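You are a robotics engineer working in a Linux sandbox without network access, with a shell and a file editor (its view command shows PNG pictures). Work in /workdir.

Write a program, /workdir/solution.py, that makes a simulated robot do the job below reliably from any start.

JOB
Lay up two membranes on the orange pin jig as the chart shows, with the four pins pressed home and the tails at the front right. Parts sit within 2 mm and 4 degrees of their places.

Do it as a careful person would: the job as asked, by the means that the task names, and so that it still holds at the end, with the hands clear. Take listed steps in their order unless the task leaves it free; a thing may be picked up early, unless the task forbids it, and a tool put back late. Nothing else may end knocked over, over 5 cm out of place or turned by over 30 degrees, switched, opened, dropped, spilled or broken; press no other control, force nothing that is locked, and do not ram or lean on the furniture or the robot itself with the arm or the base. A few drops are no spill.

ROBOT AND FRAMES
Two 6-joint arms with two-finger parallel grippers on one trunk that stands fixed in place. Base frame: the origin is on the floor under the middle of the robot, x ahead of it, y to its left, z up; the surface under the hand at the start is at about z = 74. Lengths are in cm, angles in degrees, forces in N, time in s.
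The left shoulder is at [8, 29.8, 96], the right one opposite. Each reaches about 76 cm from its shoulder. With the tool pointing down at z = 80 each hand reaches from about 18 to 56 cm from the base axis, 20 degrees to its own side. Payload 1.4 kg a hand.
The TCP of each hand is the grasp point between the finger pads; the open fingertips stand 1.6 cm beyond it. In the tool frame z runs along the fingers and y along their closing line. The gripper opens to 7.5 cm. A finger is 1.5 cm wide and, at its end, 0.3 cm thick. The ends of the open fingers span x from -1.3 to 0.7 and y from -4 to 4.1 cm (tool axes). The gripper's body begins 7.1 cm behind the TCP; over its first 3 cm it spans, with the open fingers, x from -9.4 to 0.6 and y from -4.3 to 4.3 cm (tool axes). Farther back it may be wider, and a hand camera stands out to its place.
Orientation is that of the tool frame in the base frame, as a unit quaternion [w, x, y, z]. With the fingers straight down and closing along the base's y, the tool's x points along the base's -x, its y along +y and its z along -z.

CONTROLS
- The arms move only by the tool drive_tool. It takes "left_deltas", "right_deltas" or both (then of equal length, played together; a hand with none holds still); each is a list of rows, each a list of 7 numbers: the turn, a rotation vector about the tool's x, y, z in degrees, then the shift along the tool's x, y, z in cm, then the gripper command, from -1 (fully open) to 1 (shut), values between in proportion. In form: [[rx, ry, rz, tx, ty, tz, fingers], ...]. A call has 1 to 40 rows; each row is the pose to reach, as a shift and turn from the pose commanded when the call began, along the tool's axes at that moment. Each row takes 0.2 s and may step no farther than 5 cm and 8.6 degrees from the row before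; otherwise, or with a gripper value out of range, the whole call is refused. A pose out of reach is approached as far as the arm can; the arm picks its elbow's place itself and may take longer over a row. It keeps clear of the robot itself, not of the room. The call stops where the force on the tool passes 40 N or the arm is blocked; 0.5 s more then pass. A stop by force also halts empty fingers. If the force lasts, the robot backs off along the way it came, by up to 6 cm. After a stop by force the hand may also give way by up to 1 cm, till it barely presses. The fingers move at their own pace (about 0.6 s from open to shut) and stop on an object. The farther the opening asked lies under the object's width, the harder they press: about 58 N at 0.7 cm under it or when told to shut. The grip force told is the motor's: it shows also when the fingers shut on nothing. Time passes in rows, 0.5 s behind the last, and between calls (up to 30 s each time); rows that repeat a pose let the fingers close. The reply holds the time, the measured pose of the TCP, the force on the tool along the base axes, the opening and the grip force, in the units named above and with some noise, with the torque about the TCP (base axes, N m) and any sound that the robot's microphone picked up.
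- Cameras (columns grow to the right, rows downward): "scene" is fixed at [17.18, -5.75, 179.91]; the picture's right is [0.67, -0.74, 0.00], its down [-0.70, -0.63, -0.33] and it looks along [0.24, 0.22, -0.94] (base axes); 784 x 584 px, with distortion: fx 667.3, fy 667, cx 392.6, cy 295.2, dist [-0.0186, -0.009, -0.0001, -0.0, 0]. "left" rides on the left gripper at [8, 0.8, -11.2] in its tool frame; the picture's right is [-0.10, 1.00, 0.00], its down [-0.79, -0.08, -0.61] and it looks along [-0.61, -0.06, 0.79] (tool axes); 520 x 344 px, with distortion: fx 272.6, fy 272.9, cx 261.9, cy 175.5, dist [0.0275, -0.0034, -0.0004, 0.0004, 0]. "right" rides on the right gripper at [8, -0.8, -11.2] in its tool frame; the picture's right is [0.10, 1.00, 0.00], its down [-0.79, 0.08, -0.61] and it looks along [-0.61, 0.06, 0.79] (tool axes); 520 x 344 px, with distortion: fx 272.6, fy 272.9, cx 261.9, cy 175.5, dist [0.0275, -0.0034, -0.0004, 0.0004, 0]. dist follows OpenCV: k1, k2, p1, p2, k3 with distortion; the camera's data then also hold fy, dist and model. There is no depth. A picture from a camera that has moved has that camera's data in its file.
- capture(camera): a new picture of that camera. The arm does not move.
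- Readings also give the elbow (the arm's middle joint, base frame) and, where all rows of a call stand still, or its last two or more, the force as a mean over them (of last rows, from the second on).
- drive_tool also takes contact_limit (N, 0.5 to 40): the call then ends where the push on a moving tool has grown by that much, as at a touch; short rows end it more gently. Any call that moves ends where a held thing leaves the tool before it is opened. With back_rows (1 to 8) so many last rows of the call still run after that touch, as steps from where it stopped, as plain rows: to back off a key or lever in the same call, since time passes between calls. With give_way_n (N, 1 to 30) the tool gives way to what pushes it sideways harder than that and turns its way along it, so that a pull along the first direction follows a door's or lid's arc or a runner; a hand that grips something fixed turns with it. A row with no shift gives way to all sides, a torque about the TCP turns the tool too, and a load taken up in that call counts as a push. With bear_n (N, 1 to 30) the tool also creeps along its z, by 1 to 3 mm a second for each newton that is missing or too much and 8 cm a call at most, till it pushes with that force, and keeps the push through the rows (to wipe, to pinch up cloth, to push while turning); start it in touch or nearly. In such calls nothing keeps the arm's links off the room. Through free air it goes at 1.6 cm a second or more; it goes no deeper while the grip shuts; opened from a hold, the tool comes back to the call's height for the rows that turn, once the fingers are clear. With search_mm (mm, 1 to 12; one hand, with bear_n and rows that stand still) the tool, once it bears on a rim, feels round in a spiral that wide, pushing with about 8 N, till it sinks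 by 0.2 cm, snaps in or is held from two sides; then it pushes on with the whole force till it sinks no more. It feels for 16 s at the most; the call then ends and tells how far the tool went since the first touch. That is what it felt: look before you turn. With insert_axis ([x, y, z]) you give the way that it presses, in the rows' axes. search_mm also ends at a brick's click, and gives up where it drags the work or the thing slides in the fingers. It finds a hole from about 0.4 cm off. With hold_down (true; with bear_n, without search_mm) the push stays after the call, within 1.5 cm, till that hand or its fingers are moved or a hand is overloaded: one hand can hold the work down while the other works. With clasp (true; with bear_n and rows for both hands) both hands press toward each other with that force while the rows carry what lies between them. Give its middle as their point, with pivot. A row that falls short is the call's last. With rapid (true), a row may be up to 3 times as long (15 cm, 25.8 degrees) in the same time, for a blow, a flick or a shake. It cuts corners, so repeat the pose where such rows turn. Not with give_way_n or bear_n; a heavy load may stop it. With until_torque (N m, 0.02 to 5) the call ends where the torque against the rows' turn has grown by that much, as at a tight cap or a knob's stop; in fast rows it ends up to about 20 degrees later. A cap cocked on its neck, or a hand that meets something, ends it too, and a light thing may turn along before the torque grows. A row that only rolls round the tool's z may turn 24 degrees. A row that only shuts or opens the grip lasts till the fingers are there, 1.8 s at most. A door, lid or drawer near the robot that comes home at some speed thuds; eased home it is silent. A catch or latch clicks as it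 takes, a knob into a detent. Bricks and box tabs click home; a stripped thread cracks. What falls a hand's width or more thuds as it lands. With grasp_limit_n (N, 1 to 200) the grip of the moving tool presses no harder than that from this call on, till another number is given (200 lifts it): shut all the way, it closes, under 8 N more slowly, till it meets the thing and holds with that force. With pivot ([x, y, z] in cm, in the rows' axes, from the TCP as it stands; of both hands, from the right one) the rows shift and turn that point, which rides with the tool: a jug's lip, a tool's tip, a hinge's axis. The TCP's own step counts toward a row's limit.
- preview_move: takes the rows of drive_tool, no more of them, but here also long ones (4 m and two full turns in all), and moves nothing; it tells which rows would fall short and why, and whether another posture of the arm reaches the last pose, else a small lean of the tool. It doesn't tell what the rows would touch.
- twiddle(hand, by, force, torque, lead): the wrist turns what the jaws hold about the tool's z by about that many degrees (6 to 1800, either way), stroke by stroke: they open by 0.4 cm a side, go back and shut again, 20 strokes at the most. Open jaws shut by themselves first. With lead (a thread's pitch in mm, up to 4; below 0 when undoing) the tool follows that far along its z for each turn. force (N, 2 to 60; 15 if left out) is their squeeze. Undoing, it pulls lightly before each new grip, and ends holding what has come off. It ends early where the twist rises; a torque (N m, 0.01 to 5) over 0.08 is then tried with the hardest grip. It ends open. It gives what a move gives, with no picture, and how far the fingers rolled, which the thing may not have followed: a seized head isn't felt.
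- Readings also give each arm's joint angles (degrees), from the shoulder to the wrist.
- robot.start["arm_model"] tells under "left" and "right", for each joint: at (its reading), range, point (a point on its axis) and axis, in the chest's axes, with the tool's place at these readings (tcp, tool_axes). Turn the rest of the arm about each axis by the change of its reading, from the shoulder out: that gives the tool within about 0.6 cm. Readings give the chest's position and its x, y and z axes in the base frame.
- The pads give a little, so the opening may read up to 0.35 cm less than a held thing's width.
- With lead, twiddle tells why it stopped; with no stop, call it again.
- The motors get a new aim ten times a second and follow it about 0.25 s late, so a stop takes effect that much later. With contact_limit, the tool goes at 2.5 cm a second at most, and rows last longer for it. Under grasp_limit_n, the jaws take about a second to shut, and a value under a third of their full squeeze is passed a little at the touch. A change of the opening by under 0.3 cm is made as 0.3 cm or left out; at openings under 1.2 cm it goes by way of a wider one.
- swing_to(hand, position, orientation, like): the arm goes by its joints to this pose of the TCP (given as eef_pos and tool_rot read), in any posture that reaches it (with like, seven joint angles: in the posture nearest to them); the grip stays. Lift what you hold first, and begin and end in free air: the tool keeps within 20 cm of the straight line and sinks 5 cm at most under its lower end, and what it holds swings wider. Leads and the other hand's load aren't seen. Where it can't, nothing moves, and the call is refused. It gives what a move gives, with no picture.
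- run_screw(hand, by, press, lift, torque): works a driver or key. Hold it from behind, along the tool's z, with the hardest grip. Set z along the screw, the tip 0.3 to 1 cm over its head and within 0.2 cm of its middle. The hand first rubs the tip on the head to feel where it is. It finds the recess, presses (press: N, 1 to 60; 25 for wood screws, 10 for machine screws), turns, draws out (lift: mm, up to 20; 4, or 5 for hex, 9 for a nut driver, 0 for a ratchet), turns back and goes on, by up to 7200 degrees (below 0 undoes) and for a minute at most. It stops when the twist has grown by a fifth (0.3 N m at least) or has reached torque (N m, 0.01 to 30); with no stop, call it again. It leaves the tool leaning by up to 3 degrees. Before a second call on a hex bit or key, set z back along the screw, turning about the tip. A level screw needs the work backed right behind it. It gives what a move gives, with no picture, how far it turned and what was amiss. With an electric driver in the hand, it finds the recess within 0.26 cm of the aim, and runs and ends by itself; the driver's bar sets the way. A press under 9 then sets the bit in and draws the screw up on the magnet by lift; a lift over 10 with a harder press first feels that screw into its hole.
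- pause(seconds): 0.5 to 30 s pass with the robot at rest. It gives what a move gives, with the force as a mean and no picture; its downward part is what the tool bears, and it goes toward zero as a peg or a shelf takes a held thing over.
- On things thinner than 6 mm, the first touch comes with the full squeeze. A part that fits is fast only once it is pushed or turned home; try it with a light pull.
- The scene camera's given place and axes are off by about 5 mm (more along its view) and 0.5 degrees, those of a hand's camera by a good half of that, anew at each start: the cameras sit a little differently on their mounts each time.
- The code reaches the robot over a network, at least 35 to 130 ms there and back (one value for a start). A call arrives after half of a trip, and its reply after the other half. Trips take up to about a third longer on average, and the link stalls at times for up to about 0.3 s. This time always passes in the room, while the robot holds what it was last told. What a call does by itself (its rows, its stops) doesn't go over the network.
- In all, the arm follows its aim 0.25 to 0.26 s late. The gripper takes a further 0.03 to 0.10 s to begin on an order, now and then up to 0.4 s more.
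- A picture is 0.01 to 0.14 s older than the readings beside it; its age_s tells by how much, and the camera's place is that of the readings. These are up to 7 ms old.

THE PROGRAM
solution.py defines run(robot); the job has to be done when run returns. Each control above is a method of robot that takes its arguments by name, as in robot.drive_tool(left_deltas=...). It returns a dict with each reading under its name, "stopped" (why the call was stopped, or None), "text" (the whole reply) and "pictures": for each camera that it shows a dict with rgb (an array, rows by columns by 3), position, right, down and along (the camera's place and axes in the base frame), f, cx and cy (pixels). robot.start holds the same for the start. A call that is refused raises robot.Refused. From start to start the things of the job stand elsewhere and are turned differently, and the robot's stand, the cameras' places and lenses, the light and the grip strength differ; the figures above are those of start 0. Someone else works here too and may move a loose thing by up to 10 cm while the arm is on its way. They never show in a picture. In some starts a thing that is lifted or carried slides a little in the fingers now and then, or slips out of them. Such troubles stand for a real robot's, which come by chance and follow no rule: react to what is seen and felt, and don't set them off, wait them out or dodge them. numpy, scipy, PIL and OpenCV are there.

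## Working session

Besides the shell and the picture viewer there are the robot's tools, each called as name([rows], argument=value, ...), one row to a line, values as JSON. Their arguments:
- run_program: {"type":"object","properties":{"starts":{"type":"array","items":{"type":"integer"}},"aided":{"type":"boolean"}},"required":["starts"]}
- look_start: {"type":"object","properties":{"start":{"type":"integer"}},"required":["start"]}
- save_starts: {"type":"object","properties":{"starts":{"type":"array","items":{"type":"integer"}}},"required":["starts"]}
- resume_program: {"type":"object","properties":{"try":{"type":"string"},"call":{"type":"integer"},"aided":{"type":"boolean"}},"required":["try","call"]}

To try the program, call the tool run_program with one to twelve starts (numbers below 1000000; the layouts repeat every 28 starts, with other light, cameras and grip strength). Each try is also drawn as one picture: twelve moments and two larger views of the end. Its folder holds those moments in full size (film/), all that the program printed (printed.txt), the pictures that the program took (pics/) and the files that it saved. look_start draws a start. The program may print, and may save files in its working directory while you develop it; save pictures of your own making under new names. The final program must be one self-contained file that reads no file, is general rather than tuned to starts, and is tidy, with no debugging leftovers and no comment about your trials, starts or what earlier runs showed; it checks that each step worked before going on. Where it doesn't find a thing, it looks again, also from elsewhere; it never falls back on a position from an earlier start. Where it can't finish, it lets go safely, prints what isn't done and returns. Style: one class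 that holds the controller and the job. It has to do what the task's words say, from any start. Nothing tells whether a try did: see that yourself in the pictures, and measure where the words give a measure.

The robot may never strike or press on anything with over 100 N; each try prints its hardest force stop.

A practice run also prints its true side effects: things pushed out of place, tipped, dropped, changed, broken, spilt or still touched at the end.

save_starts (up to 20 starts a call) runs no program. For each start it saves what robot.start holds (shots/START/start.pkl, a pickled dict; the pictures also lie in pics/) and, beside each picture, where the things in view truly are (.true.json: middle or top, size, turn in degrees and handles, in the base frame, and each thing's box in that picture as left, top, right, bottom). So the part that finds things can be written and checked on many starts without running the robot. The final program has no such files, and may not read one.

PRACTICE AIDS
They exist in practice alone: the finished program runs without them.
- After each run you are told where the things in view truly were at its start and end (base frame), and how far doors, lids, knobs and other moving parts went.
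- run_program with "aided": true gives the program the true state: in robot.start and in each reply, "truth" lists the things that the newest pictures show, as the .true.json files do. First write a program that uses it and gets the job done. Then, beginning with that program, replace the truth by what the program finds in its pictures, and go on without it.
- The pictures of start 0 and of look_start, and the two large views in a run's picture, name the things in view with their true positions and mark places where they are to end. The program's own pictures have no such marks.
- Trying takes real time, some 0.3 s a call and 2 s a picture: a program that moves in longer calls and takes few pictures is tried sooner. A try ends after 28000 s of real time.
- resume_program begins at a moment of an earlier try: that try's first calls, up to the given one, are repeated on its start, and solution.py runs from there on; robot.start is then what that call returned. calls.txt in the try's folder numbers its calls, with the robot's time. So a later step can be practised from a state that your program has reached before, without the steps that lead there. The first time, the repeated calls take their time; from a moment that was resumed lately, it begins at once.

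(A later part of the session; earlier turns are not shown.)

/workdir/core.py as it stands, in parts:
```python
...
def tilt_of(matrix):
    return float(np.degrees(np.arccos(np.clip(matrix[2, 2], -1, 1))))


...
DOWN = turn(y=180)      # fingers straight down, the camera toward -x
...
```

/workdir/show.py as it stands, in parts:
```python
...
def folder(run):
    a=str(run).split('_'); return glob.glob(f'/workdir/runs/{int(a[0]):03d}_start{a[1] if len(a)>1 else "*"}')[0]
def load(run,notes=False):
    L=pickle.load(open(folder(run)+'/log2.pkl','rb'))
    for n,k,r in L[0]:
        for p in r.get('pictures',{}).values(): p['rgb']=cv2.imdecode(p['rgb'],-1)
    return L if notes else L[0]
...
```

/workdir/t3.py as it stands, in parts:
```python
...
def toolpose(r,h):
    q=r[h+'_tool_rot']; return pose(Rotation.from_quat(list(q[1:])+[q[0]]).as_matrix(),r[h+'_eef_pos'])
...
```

```bash
cd /workdir; cat > t36.py <<'E'
# pin events with the truth
import sys,re,numpy as np
from show import load,folder
L=load(sys.argv[1]); lo,hi=(int(x) for x in sys.argv[2:4]) if len(sys.argv)>2 else (0,9999)
def loose(i):
    for j in range(i,-1,-1):
        T=L[j][2].get('truth'); T=T['things'] if isinstance(T,dict) else T or []
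        if L[j][0]=='capture':
            J=[t for t in T if t['name']=='pin jig']
            return [(*t['centre'],t.get('tilt')) for t in T if t['name']=='register pin' and (t.get('tilt',0)>5 or abs(t['centre'][2]-75.7)>0.05)]
for l in open(folder(sys.argv[1])+'/out.txt'):
    w=l.split()
    if w and w[0].isdigit() and lo<=int(w[0])<=hi and (w[1] in('dropped','examine','lying','gripped','set','stray','empty','pressed','approached') or w[1:3]==['pin','plan'] or (len(sys.argv)>4 and w[1]=='measure' and w[2] in('pin','fallen','failed'))):
        if w[1]=='approached' and float(w[3])<0.5 and float(w[4])<0.4: continue
        print(re.sub(r' +',' ',l.rstrip())[:150], loose(int(w[0])) if w[1] in('examine','stray','measure') else '')
E
python3 t36.py 35_9 0 999 m| cut -c1-170
```

```text
14 pin plan 0 block left 10 5.1 0.3 
16 pin plan 0 block left 10 1.7 0.2 
28 dropped pin [37.04 0.34 78.89] 
34 examine fallen [0.02 0.55] [42.1 -2.64 74. ] -100 [(43.3, 2.0, 74.4, 90)]
34 lying left 15.5 [-0. 0. 1.6] tilt 0 [44.86 6.81 76.8 ] 0 
37 measure fallen 0.79 [42.4 -2.64 74. ] -96 [(43.3, 2.0, 74.4, 90)]
39 measure fallen 0.83 [42.35 -2.34 74. ] -100 [(43.3, 2.0, 74.4, 90)]
41 measure fallen 0.89 [42.35 -2.24 74. ] -98 [(43.3, 2.0, 74.4, 90)]
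43 measure fallen 0.85 [42.35 -2.14 74. ] -98 [(43.3, 2.0, 74.4, 90)]
43 approached 3 0.97 0.22 [ 0.09 -0.06 0.93] True [-6.0, -1.4, 25.3] 
43 lying left 16.2 [0.7 0. 1.6] tilt 0 [44.23 5.67 76.8 ] 0 
47 measure fallen 0.77 [42.3 -2.54 74. ] -98 [(43.3, 2.0, 74.4, 90)]
49 measure fallen 0.85 [42.25 -2.54 74. ] -98 [(43.3, 2.0, 74.4, 90)]
51 measure fallen 0.85 [42.3 -2.19 74. ] 88 [(43.3, 2.0, 74.4, 90)]
53 measure fallen 0.85 [42.35 -2.29 74. ] -96 [(43.3, 2.0, 74.4, 90)]
53 approached 3 0.93 0.04 [-0.66 0.28 -3.31] True [-2.2, -4.7, 22.7] 
53 lying left 16.2 [0.7 0. 1.6] tilt 0 [44.19 5.63 76.8 ] 0 
56 measure fallen 0.79 [42.35 -2.54 74. ] -96 [(43.3, 2.0, 74.4, 90)]
58 measure fallen 0.83 [42.25 -2.59 74. ] -100 [(43.3, 2.0, 74.4, 90)]
60 measure fallen 0.83 [42.3 -2.24 74. ] 86 [(43.3, 2.0, 74.4, 90)]
62 measure fallen 0.84 [42.3 -2.19 74. ] -94 [(43.3, 2.0, 74.4, 90)]
62 approached 3 0.95 0.09 [-0.39 0.58 0.87] True [-6.6, 0.2, 23.0] 
62 lying right 18.0 [ 1.5 -0. 1.64] tilt 30 [43.73 4.93 76.84] 30 
67 measure fallen 0.95 [42.35 -1.04 74. ] -96 [(43.3, 2.0, 74.4, 90)]
69 measure fallen 0.96 [42.3 -1.04 74. ] -96 [(43.3, 2.0, 74.4, 90)]
71 measure fallen 0.93 [42.2 -1.04 74. ] -98 [(43.3, 2.0, 74.4, 90)]
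73 measure fallen 0.93 [42.1 -1.09 74. ] -98 [(43.3, 2.0, 74.4, 90)]
73 approached 3 0.93 0.09 [ 0.2 -0.29 0.29] True [-4.1, -8.0, 30.4] 
73 lying left 16.2 [0.7 0. 1.6] tilt 0 [44.08 6.62 76.8 ] 0 
79 measure fallen 0.76 [42.5 -2.54 74. ] -94 [(43.3, 2.0, 74.4, 90)]
81 measure fallen 0.78 [42.2 -2.54 74. ] -98 [(43.3, 2.0, 74.4, 90)]
83 measure fallen 0.83 [42.3 -2.29 74. ] -96 [(43.3, 2.0, 74.4, 90)]
85 measure fallen 0.85 [42.3 -2.24 74. ] -94 [(43.3, 2.0, 74.4, 90)]
85 approached 3 0.94 0.10 [-0.62 1.17 2.59] True [-2.0, -2.6, 23.5] 
85 lying right 18.0 [ 1.5 -0. 1.64] tilt 30 [43.69 4.89 76.84] 30 
90 measure fallen 0.97 [42.35 -1.09 74. ] -96 [(43.3, 2.0, 74.4, 90)]
92 measure fallen 0.96 [42.3 -0.99 74. ] -96 [(43.3, 2.0, 74.4, 90)]
94 measure fallen 0.92 [42.35 -0.54 74. ] 80 [(43.3, 2.0, 74.4, 90)]
96 measure fallen 0.95 [42.25 -1.09 74. ] -96 [(43.3, 2.0, 74.4, 90)]
96 approached 3 0.98 0.35 [ 0.93 -0.3 3.86] True [-5.3, -4.1, 6.6] 
96 lying right 18.0 [ 1.5 -0. 1.64] tilt 30 [46.42 6.74 76.84] 30 
99 measure fallen 0.97 [42.45 -1.24 74. ] -96 [(43.3, 2.0, 74.4, 90)]
101 measure fallen 0.97 [42.5 -1.24 74. ] -98 [(43.3, 2.0, 74.4, 90)]
103 measure fallen 0.93 [42.35 -0.49 74. ] 82 [(43.3, 2.0, 74.4, 90)]
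105 measure fallen 0.93 [42.35 -0.49 74. ] 82 [(43.3, 2.0, 74.4, 90)]
105 approached 3 0.97 0.60 [-0.03 1.11 0.65] True [-1.1, -0.9, 4.3] 
105 lying left 19.6 [1.11 0. 1.73] tilt 15 [44.03 6.34 76.93] 15 
109 measure fallen 0.82 [42.45 -2.44 74. ] -96 [(43.3, 2.0, 74.4, 90)]
111 measure fallen 0.86 [42.25 -2.54 74. ] -96 [(43.3, 2.0, 74.4, 90)]
113 measure fallen 0.81 [42.6 -2.59 74. ] -92 [(43.3, 2.0, 74.4, 90)]
113 lying left 15.5 [-0. 0. 1.6] tilt 0 [45.25 5.4 76.8 ] 0 
117 measure fallen 0.82 [42.4 -2.34 74. ] -98 [(43.3, 2.0, 74.4, 90)]
119 measure fallen 0.92 [42.25 -2.44 74. ] -100 [(43.3, 2.0, 74.4, 90)]
121 measure fallen 0.91 [42.3 -2.29 74. ] -98 [(43.3, 2.0, 74.4, 90)]
123 measure fallen 0.93 [42.3 -2.24 74. ] -100 [(43.3, 2.0, 74.4, 90)]
123 approached 3 0.92 0.06 [-0.85 0.94 -1.18] True [-4.7, 0.7, 23.2] 
123 lying left 15.5 [-0. 0. 1.6] tilt 0 [44.98 5.81 76.8 ] 0 
126 measure fallen 0.83 [42.5 -2.29 74. ] -98 [(43.3, 2.0, 74.4, 90)]
128 measure fallen 0.92 [42.35 -2.29 74. ] -100 [(43.3, 2.0, 74.4, 90)]
130 measure fallen 0.92 [42.4 -2.19 74. ] -98 [(43.3, 2.0, 74.4, 90)]
132 measure fallen 0.91 [42.35 -2.14 74. ] -98 [(43.3, 2.0, 74.4, 90)]
132 approached 3 0.94 0.06 [-0.2 0.51 0.55] True [-1.7, -3.7, 23.5] 
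132 lying left 15.5 [-0. 0. 1.6] tilt 0 [45.02 5.84 76.8 ] 0 
135 measure fallen 0.81 [42.4 -2.49 74. ] -98 [(43.3, 2.0, 74.4, 90)]
137 measure fallen 0.90 [42.2 -2.49 74. ] -100 [(43.3, 2.0, 74.4, 90)]
139 measure fallen 0.95 [42.35 -2.29 74. ] -98 [(43.3, 2.0, 74.4, 90)]
141 measure fallen 0.93 [42.35 -2.24 74. ] -100 [(43.3, 2.0, 74.4, 90)]
141 approached 3 0.94 0.14 [-0.26 0.74 -1.44] True [-3.8, -3.5, 21.1] 
141 lying left 15.3 [-0. 0. 1.6] tilt 0 [45.04 5.86 76.8 ] 0 
144 measure fallen 0.82 [42.4 -2.54 74. ] -98 [(43.3, 2.0, 74.4, 90)]
146 measure fallen 0.93 [42.25 -2.39 74. ] -100 [(43.3, 2.0, 74.4, 90)]
148 measure fallen 0.92 [42.35 -2.24 74. ] -98 [(43.3, 2.0, 74.4, 90)]
150 measure fallen 0.93 [42.35 -2.14 74. ] -98 [(43.3, 2.0, 74.4, 90)]
150 approached 3 0.94 0.12 [-0.28 0.77 0.31] True [-2.8, -4.9, 22.9] 
150 lying left 15.5 [-0. 0. 1.6] tilt 0 [45.02 5.88 76.8 ] 0 
153 measure fallen 0.85 [42.5 -2.39 74. ] -100 [(43.3, 2.0, 74.4, 90)]
155 measure fallen 0.89 [42.3 -2.39 74. ] -100 [(43.3, 2.0, 74.4, 90)]
157 measure fallen 0.90 [42.35 -2.24 74. ] -98 [(43.3, 2.0, 74.4, 90)]
159 measure fallen 0.92 [42.35 -2.19 74. ] -98 [(43.3, 2.0, 74.4, 90)]
159 approached 3 0.94 0.13 [-0.49 0.48 0.24] True [-1.3, -4.3, 22.6] 
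159 lying left 15.5 [-0. 0. 1.6] tilt 0 [45. 5.84 76.8 ] 0 
162 measure fallen 0.80 [42.3 -2.49 74. ] -100 [(43.3, 2.0, 74.4, 90)]
164 measure fallen 0.92 [42.25 -2.39 74. ] -100 [(43.3, 2.0, 74.4, 90)]
166 measure fallen 0.93 [42.35 -2.24 74. ] -98 [(43.3, 2.0, 74.4, 90)]
168 measure fallen 0.92 [42.35 -2.14 74. ] -98 [(43.3, 2.0, 74.4, 90)]
168 approached 3 0.96 0.14 [-0.35 0.68 0.4 ] True [-5.6, -0.4, 22.0] 
168 lying left 15.5 [-0. 0. 1.6] tilt 0 [45.01 5.84 76.8 ] 0 
171 measure fallen 0.82 [42.4 -2.54 74. ] -98 [(43.3, 2.0, 74.4, 90)]
173 measure fallen 0.90 [42.2 -2.44 74. ] -100 [(43.3, 2.0, 74.4, 90)]
175 measure fallen 0.92 [42.3 -2.34 74. ] -100 [(43.3, 2.0, 74.4, 90)]
177 measure fallen 0.91 [42.3 -2.19 74. ] -100 [(43.3, 2.0, 74.4, 90)]
177 approached 3 0.94 0.16 [-0.53 0.75 -0.05] True [-6.1, 0.5, 22.7] 
177 lying left 15.5 [-0. 0. 1.6] tilt 0 [45.02 5.81 76.8 ] 0 
180 measure fallen 0.83 [42.5 -2.29 74. ] -98 [(43.3, 2.0, 74.4, 90)]
182 measure fallen 0.93 [42.35 -2.34 74. ] -100 [(43.3, 2.0, 74.4, 90)]
184 measure fallen 0.92 [42.3 -2.24 74. ] -98 [(43.3, 2.0, 74.4, 90)]
186 measure fallen 0.92 [42.35 -2.14 74. ] -98 [(43.3, 2.0, 74.4, 90)]
186 approached 3 0.94 0.05 [-0.28 1.17 0.56] True [-1.3, -3.5, 24.4] 
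186 lying left 15.5 [-0. 0. 1.6] tilt 0 [45.01 5.85 76.8 ] 0 
189 measure fallen 0.83 [42.6 -2.44 74. ] -100 [(43.3, 2.0, 74.4, 90)]
191 measure fallen 0.89 [42.35 -2.24 74. ] -100 [(43.3, 2.0, 74.4, 90)]
193 measure fallen 0.92 [42.35 -2.19 74. ] -98 [(43.3, 2.0, 74.4, 90)]
195 measure fallen 0.91 [42.3 -2.14 74. ] -98 [(43.3, 2.0, 74.4, 90)]
195 approached 3 0.95 0.05 [-0.23 0.43 0.71] True [-5.5, -0.4, 23.7] 
195 lying left 15.5 [-0. 0. 1.6] tilt 0 [44.99 5.87 76.8 ] 0 
198 measure fallen 0.83 [42.4 -2.34 74. ] -98 [(43.3, 2.0, 74.4, 90)]
200 measure fallen 0.92 [42.35 -2.24 74. ] -100 [(43.3, 2.0, 74.4, 90)]
202 measure fallen 0.96 [42.3 -2.24 74. ] -100 [(43.3, 2.0, 74.4, 90)]
204 measure fallen 0.93 [42.3 -2.19 74. ] -98 [(43.3, 2.0, 74.4, 90)]
204 approached 3 0.94 0.13 [-0.34 0.65 1.78] True [-6.4, 0.0, 23.2] 
204 lying left 15.5 [-0. 0. 1.6] tilt 0 [45.01 5.82 76.8 ] 0 
207 measure fallen 0.84 [42.7 -2.49 74. ] -100 [(43.3, 2.0, 74.4, 90)]
209 measure fallen 0.89 [42.35 -2.29 74. ] -98 [(43.3, 2.0, 74.4, 90)]
211 measure fallen 0.91 [42.35 -2.19 74. ] -98 [(43.3, 2.0, 74.4, 90)]
213 measure fallen 0.90 [42.3 -2.09 74. ] -98 [(43.3, 2.0, 74.4, 90)]
213 approached 3 0.93 0.21 [-0.58 -0.52 0.26] True [-4.2, -3.3, 24.2] 
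213 lying left 15.5 [-0. 0. 1.6] tilt 0 [45.01 5.99 76.8 ] 0 
216 measure fallen 0.81 [42.5 -2.54 74. ] -98 [(43.3, 2.0, 74.4, 90)]
218 measure fallen 0.91 [42.3 -2.29 74. ] -100 [(43.3, 2.0, 74.4, 90)]
220 measure fallen 0.94 [42.3 -2.24 74. ] -98 [(43.3, 2.0, 74.4, 90)]
222 measure fallen 0.92 [42.3 -2.19 74. ] -98 [(43.3, 2.0, 74.4, 90)]
222 approached 3 0.94 0.06 [-0.21 0.93 0.74] True [-4.8, 0.2, 22.2] 
222 lying left 15.5 [-0. 0. 1.6] tilt 0 [45.02 5.83 76.8 ] 0 
225 measure fallen 0.81 [42.45 -2.39 74. ] -100 [(43.3, 2.0, 74.4, 90)]
227 measure fallen 0.91 [42.35 -2.24 74. ] -98 [(43.3, 2.0, 74.4, 90)]
229 measure fallen 0.91 [42.35 -2.24 74. ] -98 [(43.3, 2.0, 74.4, 90)]
231 measure fallen 0.92 [42.35 -2.14 74. ] -98 [(43.3, 2.0, 74.4, 90)]
231 approached 3 0.93 0.08 [-0.57 0.42 0.27] True [-5.8, -0.4, 21.7] 
231 lying left 15.5 [-0. 0. 1.6] tilt 0 [45.04 5.84 76.8 ] 0 
234 measure fallen 0.81 [42.6 -2.39 74. ] -98 [(43.3, 2.0, 74.4, 90)]
236 measure fallen 0.92 [42.35 -2.29 74. ] -100 [(43.3, 2.0, 74.4, 90)]
238 measure fallen 0.93 [42.35 -2.24 74. ] -100 [(43.3, 2.0, 74.4, 90)]
240 measure fallen 0.97 [42.3 -2.19 74. ] -100 [(43.3, 2.0, 74.4, 90)]
240 approached 3 0.95 0.11 [-0.02 0.78 -0.37] True [-5.6, 0.2, 23.2] 
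```

```bash
cd /workdir; python3 t36.py 35_0 0 560 | cut -c1-150
```

```text
9 pin plan 0 block left 10 -5.1 0.5 
23 dropped pin [52.75 27.39 76.37] 
41 pressed True [ 0.03 -0.06 -0.87] 
43 pin plan 1 block left 20 -1.7 0.7 
56 dropped pin [36.64 20.19 78.73] 
62 examine fallen [0.03 0.86] [36.54 21.46 74. ] 90 [(37.1, 21.9, 74.4, 90)]
62 lying left 7.5 [-0. 0. 1.6] tilt 0 [49.14 19.77 76.8 ] 0 
70 gripped 0.68 [ 0.25 0.01 -0.12] [-0.07 0.38 -0.01] 
78 set down [49.05 19.78 76.84] [49.04 18.27 75.65] [ 0. 1. -0.01] [-3.1, 0.8, 7.4] 
85 examine fallen [0.18 0.88] [49.59 20.62 75.2 ] 92 [(50.0, 21.0, 75.6, 90)]
85 lying left 7.3 [-0. 0. 1.6] tilt 0 [49.31 19.82 76.8 ] 0 
93 gripped 0.68 [ 0.13 0.17 -0.04] [-0.19 0.72 0.1 ] 
101 set down [49.2 19.8 76.86] [49.19 18.3 75.66] [-0. 1. -0.] [-1.9, 1.0, 8.3] 
109 examine fallen [-0.01 0.85] [49.84 20.7 75.2 ] 92 [(50.3, 21.1, 75.6, 90)]
109 lying left 7.3 [-0. 0. 1.6] tilt 0 [49.39 19.76 76.8 ] 0 
117 gripped 0.68 [ 0.1 0.17 -0.07] [-0.04 0.65 0.09] 
125 set down [49.31 19.77 76.87] [49.3 18.27 75.67] [0.01 1. 0. ] [3.3, 0.6, 9.0] 
132 examine fallen [0.14 0.89] [49.95 20.52 75.2 ] 92 [(50.4, 20.9, 75.6, 90)]
132 lying left 7.3 [-0. 0. 1.6] tilt 0 [49.39 19.77 76.8 ] 0 
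144 gripped 0.68 [ 0.1 0.25 -0.03] [-0.22 0.62 -0.1 ] 
152 set down [49.25 19.73 76.83] [49.25 18.22 75.64] [ 0. 1. -0.01] [2.9, 0.0, 8.7] 
160 examine fallen [0.03 0.89] [49.9 20.62 75.2 ] 92 [(50.3, 20.9, 75.6, 90)]
160 lying left 7.3 [-0. 0. 1.6] tilt 0 [49.44 19.77 76.8 ] 0 
168 gripped 0.68 [ 0.03 -0.01 -0.06] [0.11 0.43 0.52] 
176 set down [49.21 19.77 76.86] [49.21 18.26 75.66] [ 0. 1. -0.] [-2.7, 0.1, 7.9] 
184 examine fallen [0.18 0.9 ] [49.81 20.71 75.2 ] 90 [(50.3, 21.0, 75.6, 90)]
184 lying left 7.3 [-0. 0. 1.6] tilt 0 [49.35 19.77 76.8 ] 0 
196 gripped 0.68 [ 0.08 0.21 -0.03] [-0.2 0.34 -1.55] 
204 set down [49.26 19.77 76.83] [49.25 18.27 75.63] [ 0.01 1. -0. ] [-0.9, 0.6, 7.5] 
212 examine fallen [0.19 0.91] [49.9 20.57 75.2 ] 90 [(50.3, 20.9, 75.6, 90)]
212 lying left 7.3 [-0. 0. 1.6] tilt 0 [49.39 19.8 76.8 ] 0 
222 gripped 0.68 [ 0.18 0.16 -0.08] [-0.37 0.89 -0.07] 
230 set down [49.31 19.75 76.87] [49.3 18.25 75.66] [0.01 1. 0. ] [-6.0, 0.3, 8.5] 
237 examine fallen [0.02 0.86] [49.95 20.65 75.2 ] 90 [(50.4, 21.1, 75.6, 90)]
237 lying left 7.3 [-0. 0. 1.6] tilt 0 [49.39 19.64 76.8 ] 0 
249 gripped 0.68 [ 0.23 0.18 -0.06] [-0.34 0.46 -1.38] 
257 set down [49.2 19.65 76.85] [49.19 18.15 75.65] [ 0.01 1. -0. ] [1.1, 0.2, 8.0] 
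265 examine fallen [-0.01 0.88] [49.84 20.75 75.2 ] 90 [(50.3, 21.1, 75.6, 90)]
265 lying left 7.3 [-0. 0. 1.6] tilt 0 [49.38 19.74 76.8 ] 0 
273 gripped 0.65 [-0.01 0.12 -0.11] [-0.26 0.58 -0.31] 
281 set down [49.31 19.76 76.84] [49.3 18.25 75.65] [ 0.01 1. -0.01] [2.5, 0.7, 8.6] 
289 examine fallen [0.12 0.91] [50. 20.55 75.2 ] 92 [(50.5, 20.9, 75.6, 90)]
289 lying left 7.3 [-0. 0. 1.6] tilt 0 [49.4 19.7 76.8] 0 
297 gripped 0.68 [ 0.08 -0.04 -0.05] [-0.04 0.78 1.73] 
305 set down [49.35 19.74 76.84] [49.34 18.24 75.65] [ 0.01 1. -0. ] [-5.4, 0.0, 7.8] 
313 examine fallen [0.14 0.91] [49.9 20.46 75.2 ] 89 [(50.4, 20.9, 75.6, 90)]
313 lying left 7.3 [-0. 0. 1.6] tilt 0 [49.37 19.72 76.8 ] 0 
323 gripped 0.68 [ 0.01 -0.04 -0.04] [-0.31 0.29 -1.64] 
331 set down [49.29 19.69 76.84] [49.29 18.19 75.64] [ 0.01 1. -0. ] [5.6, 0.2, 8.5] 
338 examine fallen [-0.02 0.88] [49.99 20.54 75.2 ] 92 [(50.4, 20.9, 75.6, 90)]
338 lying left 7.3 [-0. 0. 1.6] tilt 0 [49.4 19.73 76.8 ] 0 
346 gripped 0.68 [ 0.04 -0.01 -0.07] [-0.24 0.65 0.11] 
354 set down [49.4 19.7 76.81] [49.39 18.2 75.6 ] [0.01 1. 0. ] [-3.4, 1.6, 6.7] 
361 examine fallen [0.01 0.91] [50.04 20.55 75.2 ] 90 [(50.5, 20.9, 75.6, 90)]
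361 lying left 7.3 [-0. 0. 1.6] tilt 0 [49.41 19.68 76.8 ] 0 
373 gripped 0.68 [ 0.18 0.37 -0.02] [-0.37 0.54 -1.86] 
381 set down [49.26 19.66 76.8 ] [49.25 18.17 75.59] [0.01 1. 0.01] [-0.9, 0.6, 8.0] 
389 examine fallen [0. 0.88] [49.9 20.57 75.2 ] 92 [(50.3, 21.0, 75.6, 90)]
389 lying left 7.3 [-0. 0. 1.6] tilt 0 [49.36 19.64 76.8 ] 0 
401 gripped 0.68 [-0. 0.29 0.03] [-0.15 0.13 0.32] 
409 set down [49.23 19.64 76.84] [49.21 18.14 75.64] [0.01 1. 0. ] [-5.0, 1.3, 9.2] 
417 examine fallen [0.03 0.9 ] [49.81 20.44 75.2 ] 90 [(50.3, 20.9, 75.6, 90)]
417 lying left 7.3 [-0. 0. 1.6] tilt 0 [49.37 19.62 76.8 ] 0 
429 gripped 0.68 [0.06 0.21 0. ] [-0.36 0.58 -2.08] 
437 set down [49.25 19.62 76.85] [49.23 18.12 75.65] [ 0.01 1. -0. ] [3.6, 0.0, 7.0] 
444 examine fallen [0.19 0.92] [49.88 20.52 75.2 ] 92 [(50.3, 20.9, 75.6, 90)]
444 lying left 7.3 [-0. 0. 1.6] tilt 0 [49.41 19.67 76.8 ] 0 
452 gripped 0.65 [-0.11 -0.03 -0.06] [-0.27 0.39 1.74] 
461 set down [49.39 19.75 76.82] [49.81 21.2 75.63] [-0.28 -0.96 -0.01] [1.2, -0.8, 8.5] 
468 examine fallen [0.15 0.93] [48.96 20.55 75.2 ] -104 [(49.5, 21.1, 75.6, 90)]
468 lying left 1.6 [0.73 0. 1.68] tilt 40 [49.01 20.79 77.43] 50 
479 gripped 0.0 [ 0.93 0.14 -0.61] [-1.12 2.44 1.67] 
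485 examine fallen [0.24 0.89] [48.82 20.59 75.2 ] -106 [(49.4, 21.1, 75.6, 90)]
485 lying left 1.6 [0.73 0. 1.68] tilt 40 [49. 20.76 77.43] 50 
498 gripped 0.65 [ 0.35 -0.03 -0.47] [ 2.27 0.33 -3.3 ] 
506 set down [48.99 20.5 77.54] [49.31 19.21 75.35] [-0.01 0.02 1. ] [-0.5, 1.2, 6.6] 
513 examine fallen [0.29 0.95] [49.11 19.41 75.2 ] -46 [(49.5, 19.9, 75.6, 90)]
513 lying left 8.3 [-0.41 0. 1.67] tilt 15 [49.32 19.21 76.87] 15 
521 gripped 0.65 [-0.09 0.02 -0.04] [-0.3 -0.57 -0.26] 
530 set down [49.2 19.13 76.92] [49.18 18.04 75.65] [0.03 1. 0. ] [5.2, -1.7, 7.6] 
538 examine fallen [-0.01 0.91] [49.88 19.69 75.2 ] 88 [(50.3, 20.2, 75.6, 90)]
538 lying left 1.7 [0.73 0. 1.68] tilt 40 [49.05 20.81 77.43] 50 
550 gripped 0.65 [ 0.24 -0.05 -0.42] [-2.69 -0.14 2.88] 
559 set down [49.1 20.73 77.35] [49.4 19.46 75.14] [-0. 0.01 1. ] [-4.4, 1.3, 7.3] 
```

```bash
cd /workdir; for r in 35_0 35_13; do python3 t36.py $r 440 999 | grep -A3 -E "tilt 40" | grep -v -- "^--" | cut -c1-130; done; python3 t36.py 35_13 0 440 | grep -A3 -E "tilt 40" | cut -c1-130; python3 - <<'E'
from show import *
from t3 import *
L=load('35_0')
for i in list(range(490,510)):
    n,k,r=L[i]
    if n=='drive_tool':
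        T=toolpose(r,'left'); print(i,{a:b for a,b in k.items() if 'deltas' not in a and a!='insert_axis'},T[:3,3],'tilt %.1f'%tilt_of(T@DOWN),r['left_width'],r['left_force'],r['left_wrist_torque'])
    else: print(i,[(t['centre'],t['tilt']) for t in (r['truth']['things'] if isinstance(r['truth'],dict) else r['truth']) if t['name']=='register pin' and t['centre'][2]!=75.7])
E
python3 show.py 35_0 3 1.2 494 496 502 504 509 548
```

```text
468 lying left 1.6 [0.73 0. 1.68] tilt 40 [49.01 20.79 77.43] 50 
479 gripped 0.0 [ 0.93 0.14 -0.61] [-1.12 2.44 1.67] 
485 examine fallen [0.24 0.89] [48.82 20.59 75.2 ] -106 [(49.4, 21.1, 75.6, 90)]
485 lying left 1.6 [0.73 0. 1.68] tilt 40 [49. 20.76 77.43] 50 
498 gripped 0.65 [ 0.35 -0.03 -0.47] [ 2.27 0.33 -3.3 ] 
506 set down [48.99 20.5 77.54] [49.31 19.21 75.35] [-0.01 0.02 1. ] [-0.5, 1.2, 6.6] 
513 examine fallen [0.29 0.95] [49.11 19.41 75.2 ] -46 [(49.5, 19.9, 75.6, 90)]
538 lying left 1.7 [0.73 0. 1.68] tilt 40 [49.05 20.81 77.43] 50 
550 gripped 0.65 [ 0.24 -0.05 -0.42] [-2.69 -0.14 2.88] 
559 set down [49.1 20.73 77.35] [49.4 19.46 75.14] [-0. 0.01 1. ] [-4.4, 1.3, 7.3] 
566 examine pin [0.45 0.29] [48.8 20.21 75.2 ] -0 [(49.2, 20.6, 76.7, 0)]
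811 lying left 1.5 [0.73 0. 1.68] tilt 40 [41.22 18.6 77.43] 50 
824 gripped 0.68 [0.27 0.1 0.31] [-2.94 2.31 3.3 ] 
833 set down [41.2 18.84 77.07] [42.15 19.75 74.86] [-0.01 -0.01 1. ] [-2.3, -0.7, 8.9] 
842 examine pin [0.49 0.34] [42.3 19.45 75.2 ] 0 [(42.7, 19.9, 76.7, 0)]
451 lying left 1.6 [0.73 0. 1.68] tilt 40 [44.9 4.07 77.43] 50 
462 gripped 0.0 [ 0.82 0.06 -0.29] [0.28 2.08 0.24] 
470 examine fallen [0.19 0.94] [45.79 4.1 75.2 ] -150 [(45.4, 4.3, 75.6, 90)]
470 lying left 1.6 [0.73 0. 1.68] tilt 40 [44.94 4.09 77.43] 50 
481 approached 3 0.37 0.44 [-6.04 1.01 5.12] True [1.3, -5.0, 3.7] 
483 gripped 0.0 [ 0.52 0.28 -0.61] [-5.66 2.02 5.69] 
491 examine fallen [0.18 0.96] [45.94 3.7 75.2 ] -150 [(45.6, 4.0, 75.6, 90)]
491 lying left 1.6 [0.73 0. 1.68] tilt 40 [44.96 4.07 77.43] 50 
502 approached 3 0.31 0.44 [-0.64 0.92 -0.6 ] True [2.5, -4.7, 6.0] 
504 gripped 0.0 [ 0.62 0.28 -0.45] [-0.17 1.96 -0.15] 
512 examine fallen [0.13 0.97] [45.85 3.79 75.2 ] -144 [(45.5, 4.1, 75.6, 90)]
512 lying left 1.6 [0.73 0. 1.68] tilt 40 [44.93 4.08 77.43] 50 
523 approached 3 0.32 0.45 [-0.44 1.02 -0.37] True [2.6, -5.1, 4.2] 
525 gripped 0.0 [ 0.57 0.24 -0.53] [-0.22 2.16 0.62] 
533 examine fallen [0.11 0.94] [46. 3.71 75.2 ] -148 [(45.6, 3.9, 75.6, 90)]
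533 lying left 1.6 [0.73 0. 1.68] tilt 40 [44.93 4.07 77.43] 50 
546 gripped 0.0 [ 0.5 0.14 -0.59] [-4.01 2.13 3.73] 
554 examine fallen [0.15 0.97] [46.1 3.41 75.2 ] -146 [(45.8, 3.8, 75.6, 90)]
554 lying left 1.6 [0.73 0. 1.68] tilt 40 [44.94 4.04 77.43] 50 
565 gripped 0.0 [ 0.77 0.05 -0.57] [0.42 2.23 0.86] 
573 examine fallen [0.15 0.94] [46.26 3.53 75.2 ] -148 [(45.9, 3.8, 75.6, 90)]
573 lying left 1.6 [0.73 0. 1.68] tilt 40 [45.1 4.07 77.43] 50 
588 gripped 0.67 [-0.01 0.42 -0.2 ] [-1.48 0.93 0.79] 
597 set down [45.15 4.23 77.62] [46.06 5.16 75.41] [-0. -0.01 1. ] [-1.3, -2.2, 6.4] 
607 examine pin [0.48 0.29] [46.71 5.31 75.2 ] -0 [(46.2, 5.6, 76.7, 0)]
123 lying left 1.6 [0.73 0. 1.68] tilt 40 [41.89 4.02 77.43] 50 
137 gripped 0.64 [ 0.35 -0.3 -0.27] [2.26 0.67 0.06] 
146 set down [41.93 4.15 77.23] [42.87 5.08 75.02] [-0.01 -0.01 1. ] [-2.2, 1.6, 7.5] 
156 examine pin [0.56 0.37] [43.47 5.38 75.2 ] 0 [(43.1, 5.7, 76.7, 0)]
--
388 lying left 1.5 [0.73 0. 1.68] tilt 40 [44.89 4.02 77.43] 50 
399 approached 3 0.43 0.43 [-6.16 1.23 4.77] True [-0.7, -1.6, 6.3] 
401 gripped 0.0 [ 0.6 0.24 -0.55] [-5.8 2.02 5.6 ] 
409 examine fallen [0.08 0.95] [45.57 4.24 75.2 ] -150 [(45.3, 4.5, 75.6, 90)]
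409 lying left 1.5 [0.73 0. 1.68] tilt 40 [44.91 4.08 77.43] 50 
420 approached 3 0.49 0.43 [-6.36 1.51 4.72] True [3.2, -4.9, 6.2] 
422 gripped 0.0 [ 0.53 0.17 -0.62] [-5.3 2.02 5.57] 
430 examine fallen [0.23 0.94] [45.6 4.2 75.2] -150 [(45.3, 4.5, 75.6, 90)]
430 lying left 1.5 [0.73 0. 1.68] tilt 40 [44.89 4.03 77.43] 50 
490 [([49.4, 21.1, 75.6], 90)]
491 {'contact_limit': 18} [50.7  20.51 77.3 ] tilt 41.6 2.69 [-2.5, 1.6, 3.9] [-0.31, 0.11, 0.06]
492 [([49.4, 21.1, 75.6], 90)]
493 {'contact_limit': 18} [50.69 20.49 77.13] tilt 40.4 2.69 [6.6, -4.2, 5.9] [-0.68, 0.34, 0.4]
494 [([49.4, 21.1, 75.6], 90)]
495 {'contact_limit': 18} [50.31 20.61 77.28] tilt 41.7 2.69 [-4.8, 1.0, 11.7] [-1.31, -0.2, -0.33]
496 [([49.4, 21.1, 75.6], 90)]
497 {'bear_n': 5} [50.31 20.6  77.31] tilt 41.6 2.69 [-4.2, -0.3, 8.9] [-0.95, -0.15, -0.25]
498 {'bear_n': 5, 'grasp_limit_n': 25} [50.38 20.6  77.2 ] tilt 41.1 0.65 [5.7, -4.6, 8.0] [-0.92, 0.27, 0.38]
499 {} [50.01 20.8  77.46] tilt 41.4 0.65 [-0.1, 0.1, -0.8] [0.03, -0.14, 0.02]
500 {} [50.1  20.79 80.04] tilt 41.4 0.65 [-2.1, 1.5, -0.2] [0.03, -0.1, -0.03]
501 {} [49.4  21.78 82.37] tilt 46.6 0.65 [9.2, 1.6, -2.5] [0.08, 0.11, 0.0]
502 [([48.8, 20.6, 81.5], 9)]
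503 {} [49.62 21.76 79.42] tilt 46.8 0.65 [0.0, -0.8, 2.2] [0.06, 0.06, -0.01]
504 [([49.1, 20.5, 78.8], 8)]
505 {} [49.51 21.66 77.77] tilt 46.9 0.65 [-5.0, -1.2, 1.4] [0.02, 0.04, -0.01]
506 {'bear_n': 5} [49.56 21.44 77.28] tilt 48.1 0.65 [-0.5, 1.2, 6.6] [0.04, 0.01, -0.01]
507 {} [49.48 21.47 77.01] tilt 47.6 2.14 [-0.9, 0.2, 2.3] [-0.07, 0.04, -0.02]
508 {} [49.41 21.51 79.62] tilt 47.5 2.14 [-0.1, -0.7, -2.3] [-0.08, -0.08, 0.01]
509 {} [49.37 21.52 83.1 ] tilt 47.5 2.14 [-3.5, -0.8, -2.0] [-0.06, -0.05, -0.05]
```

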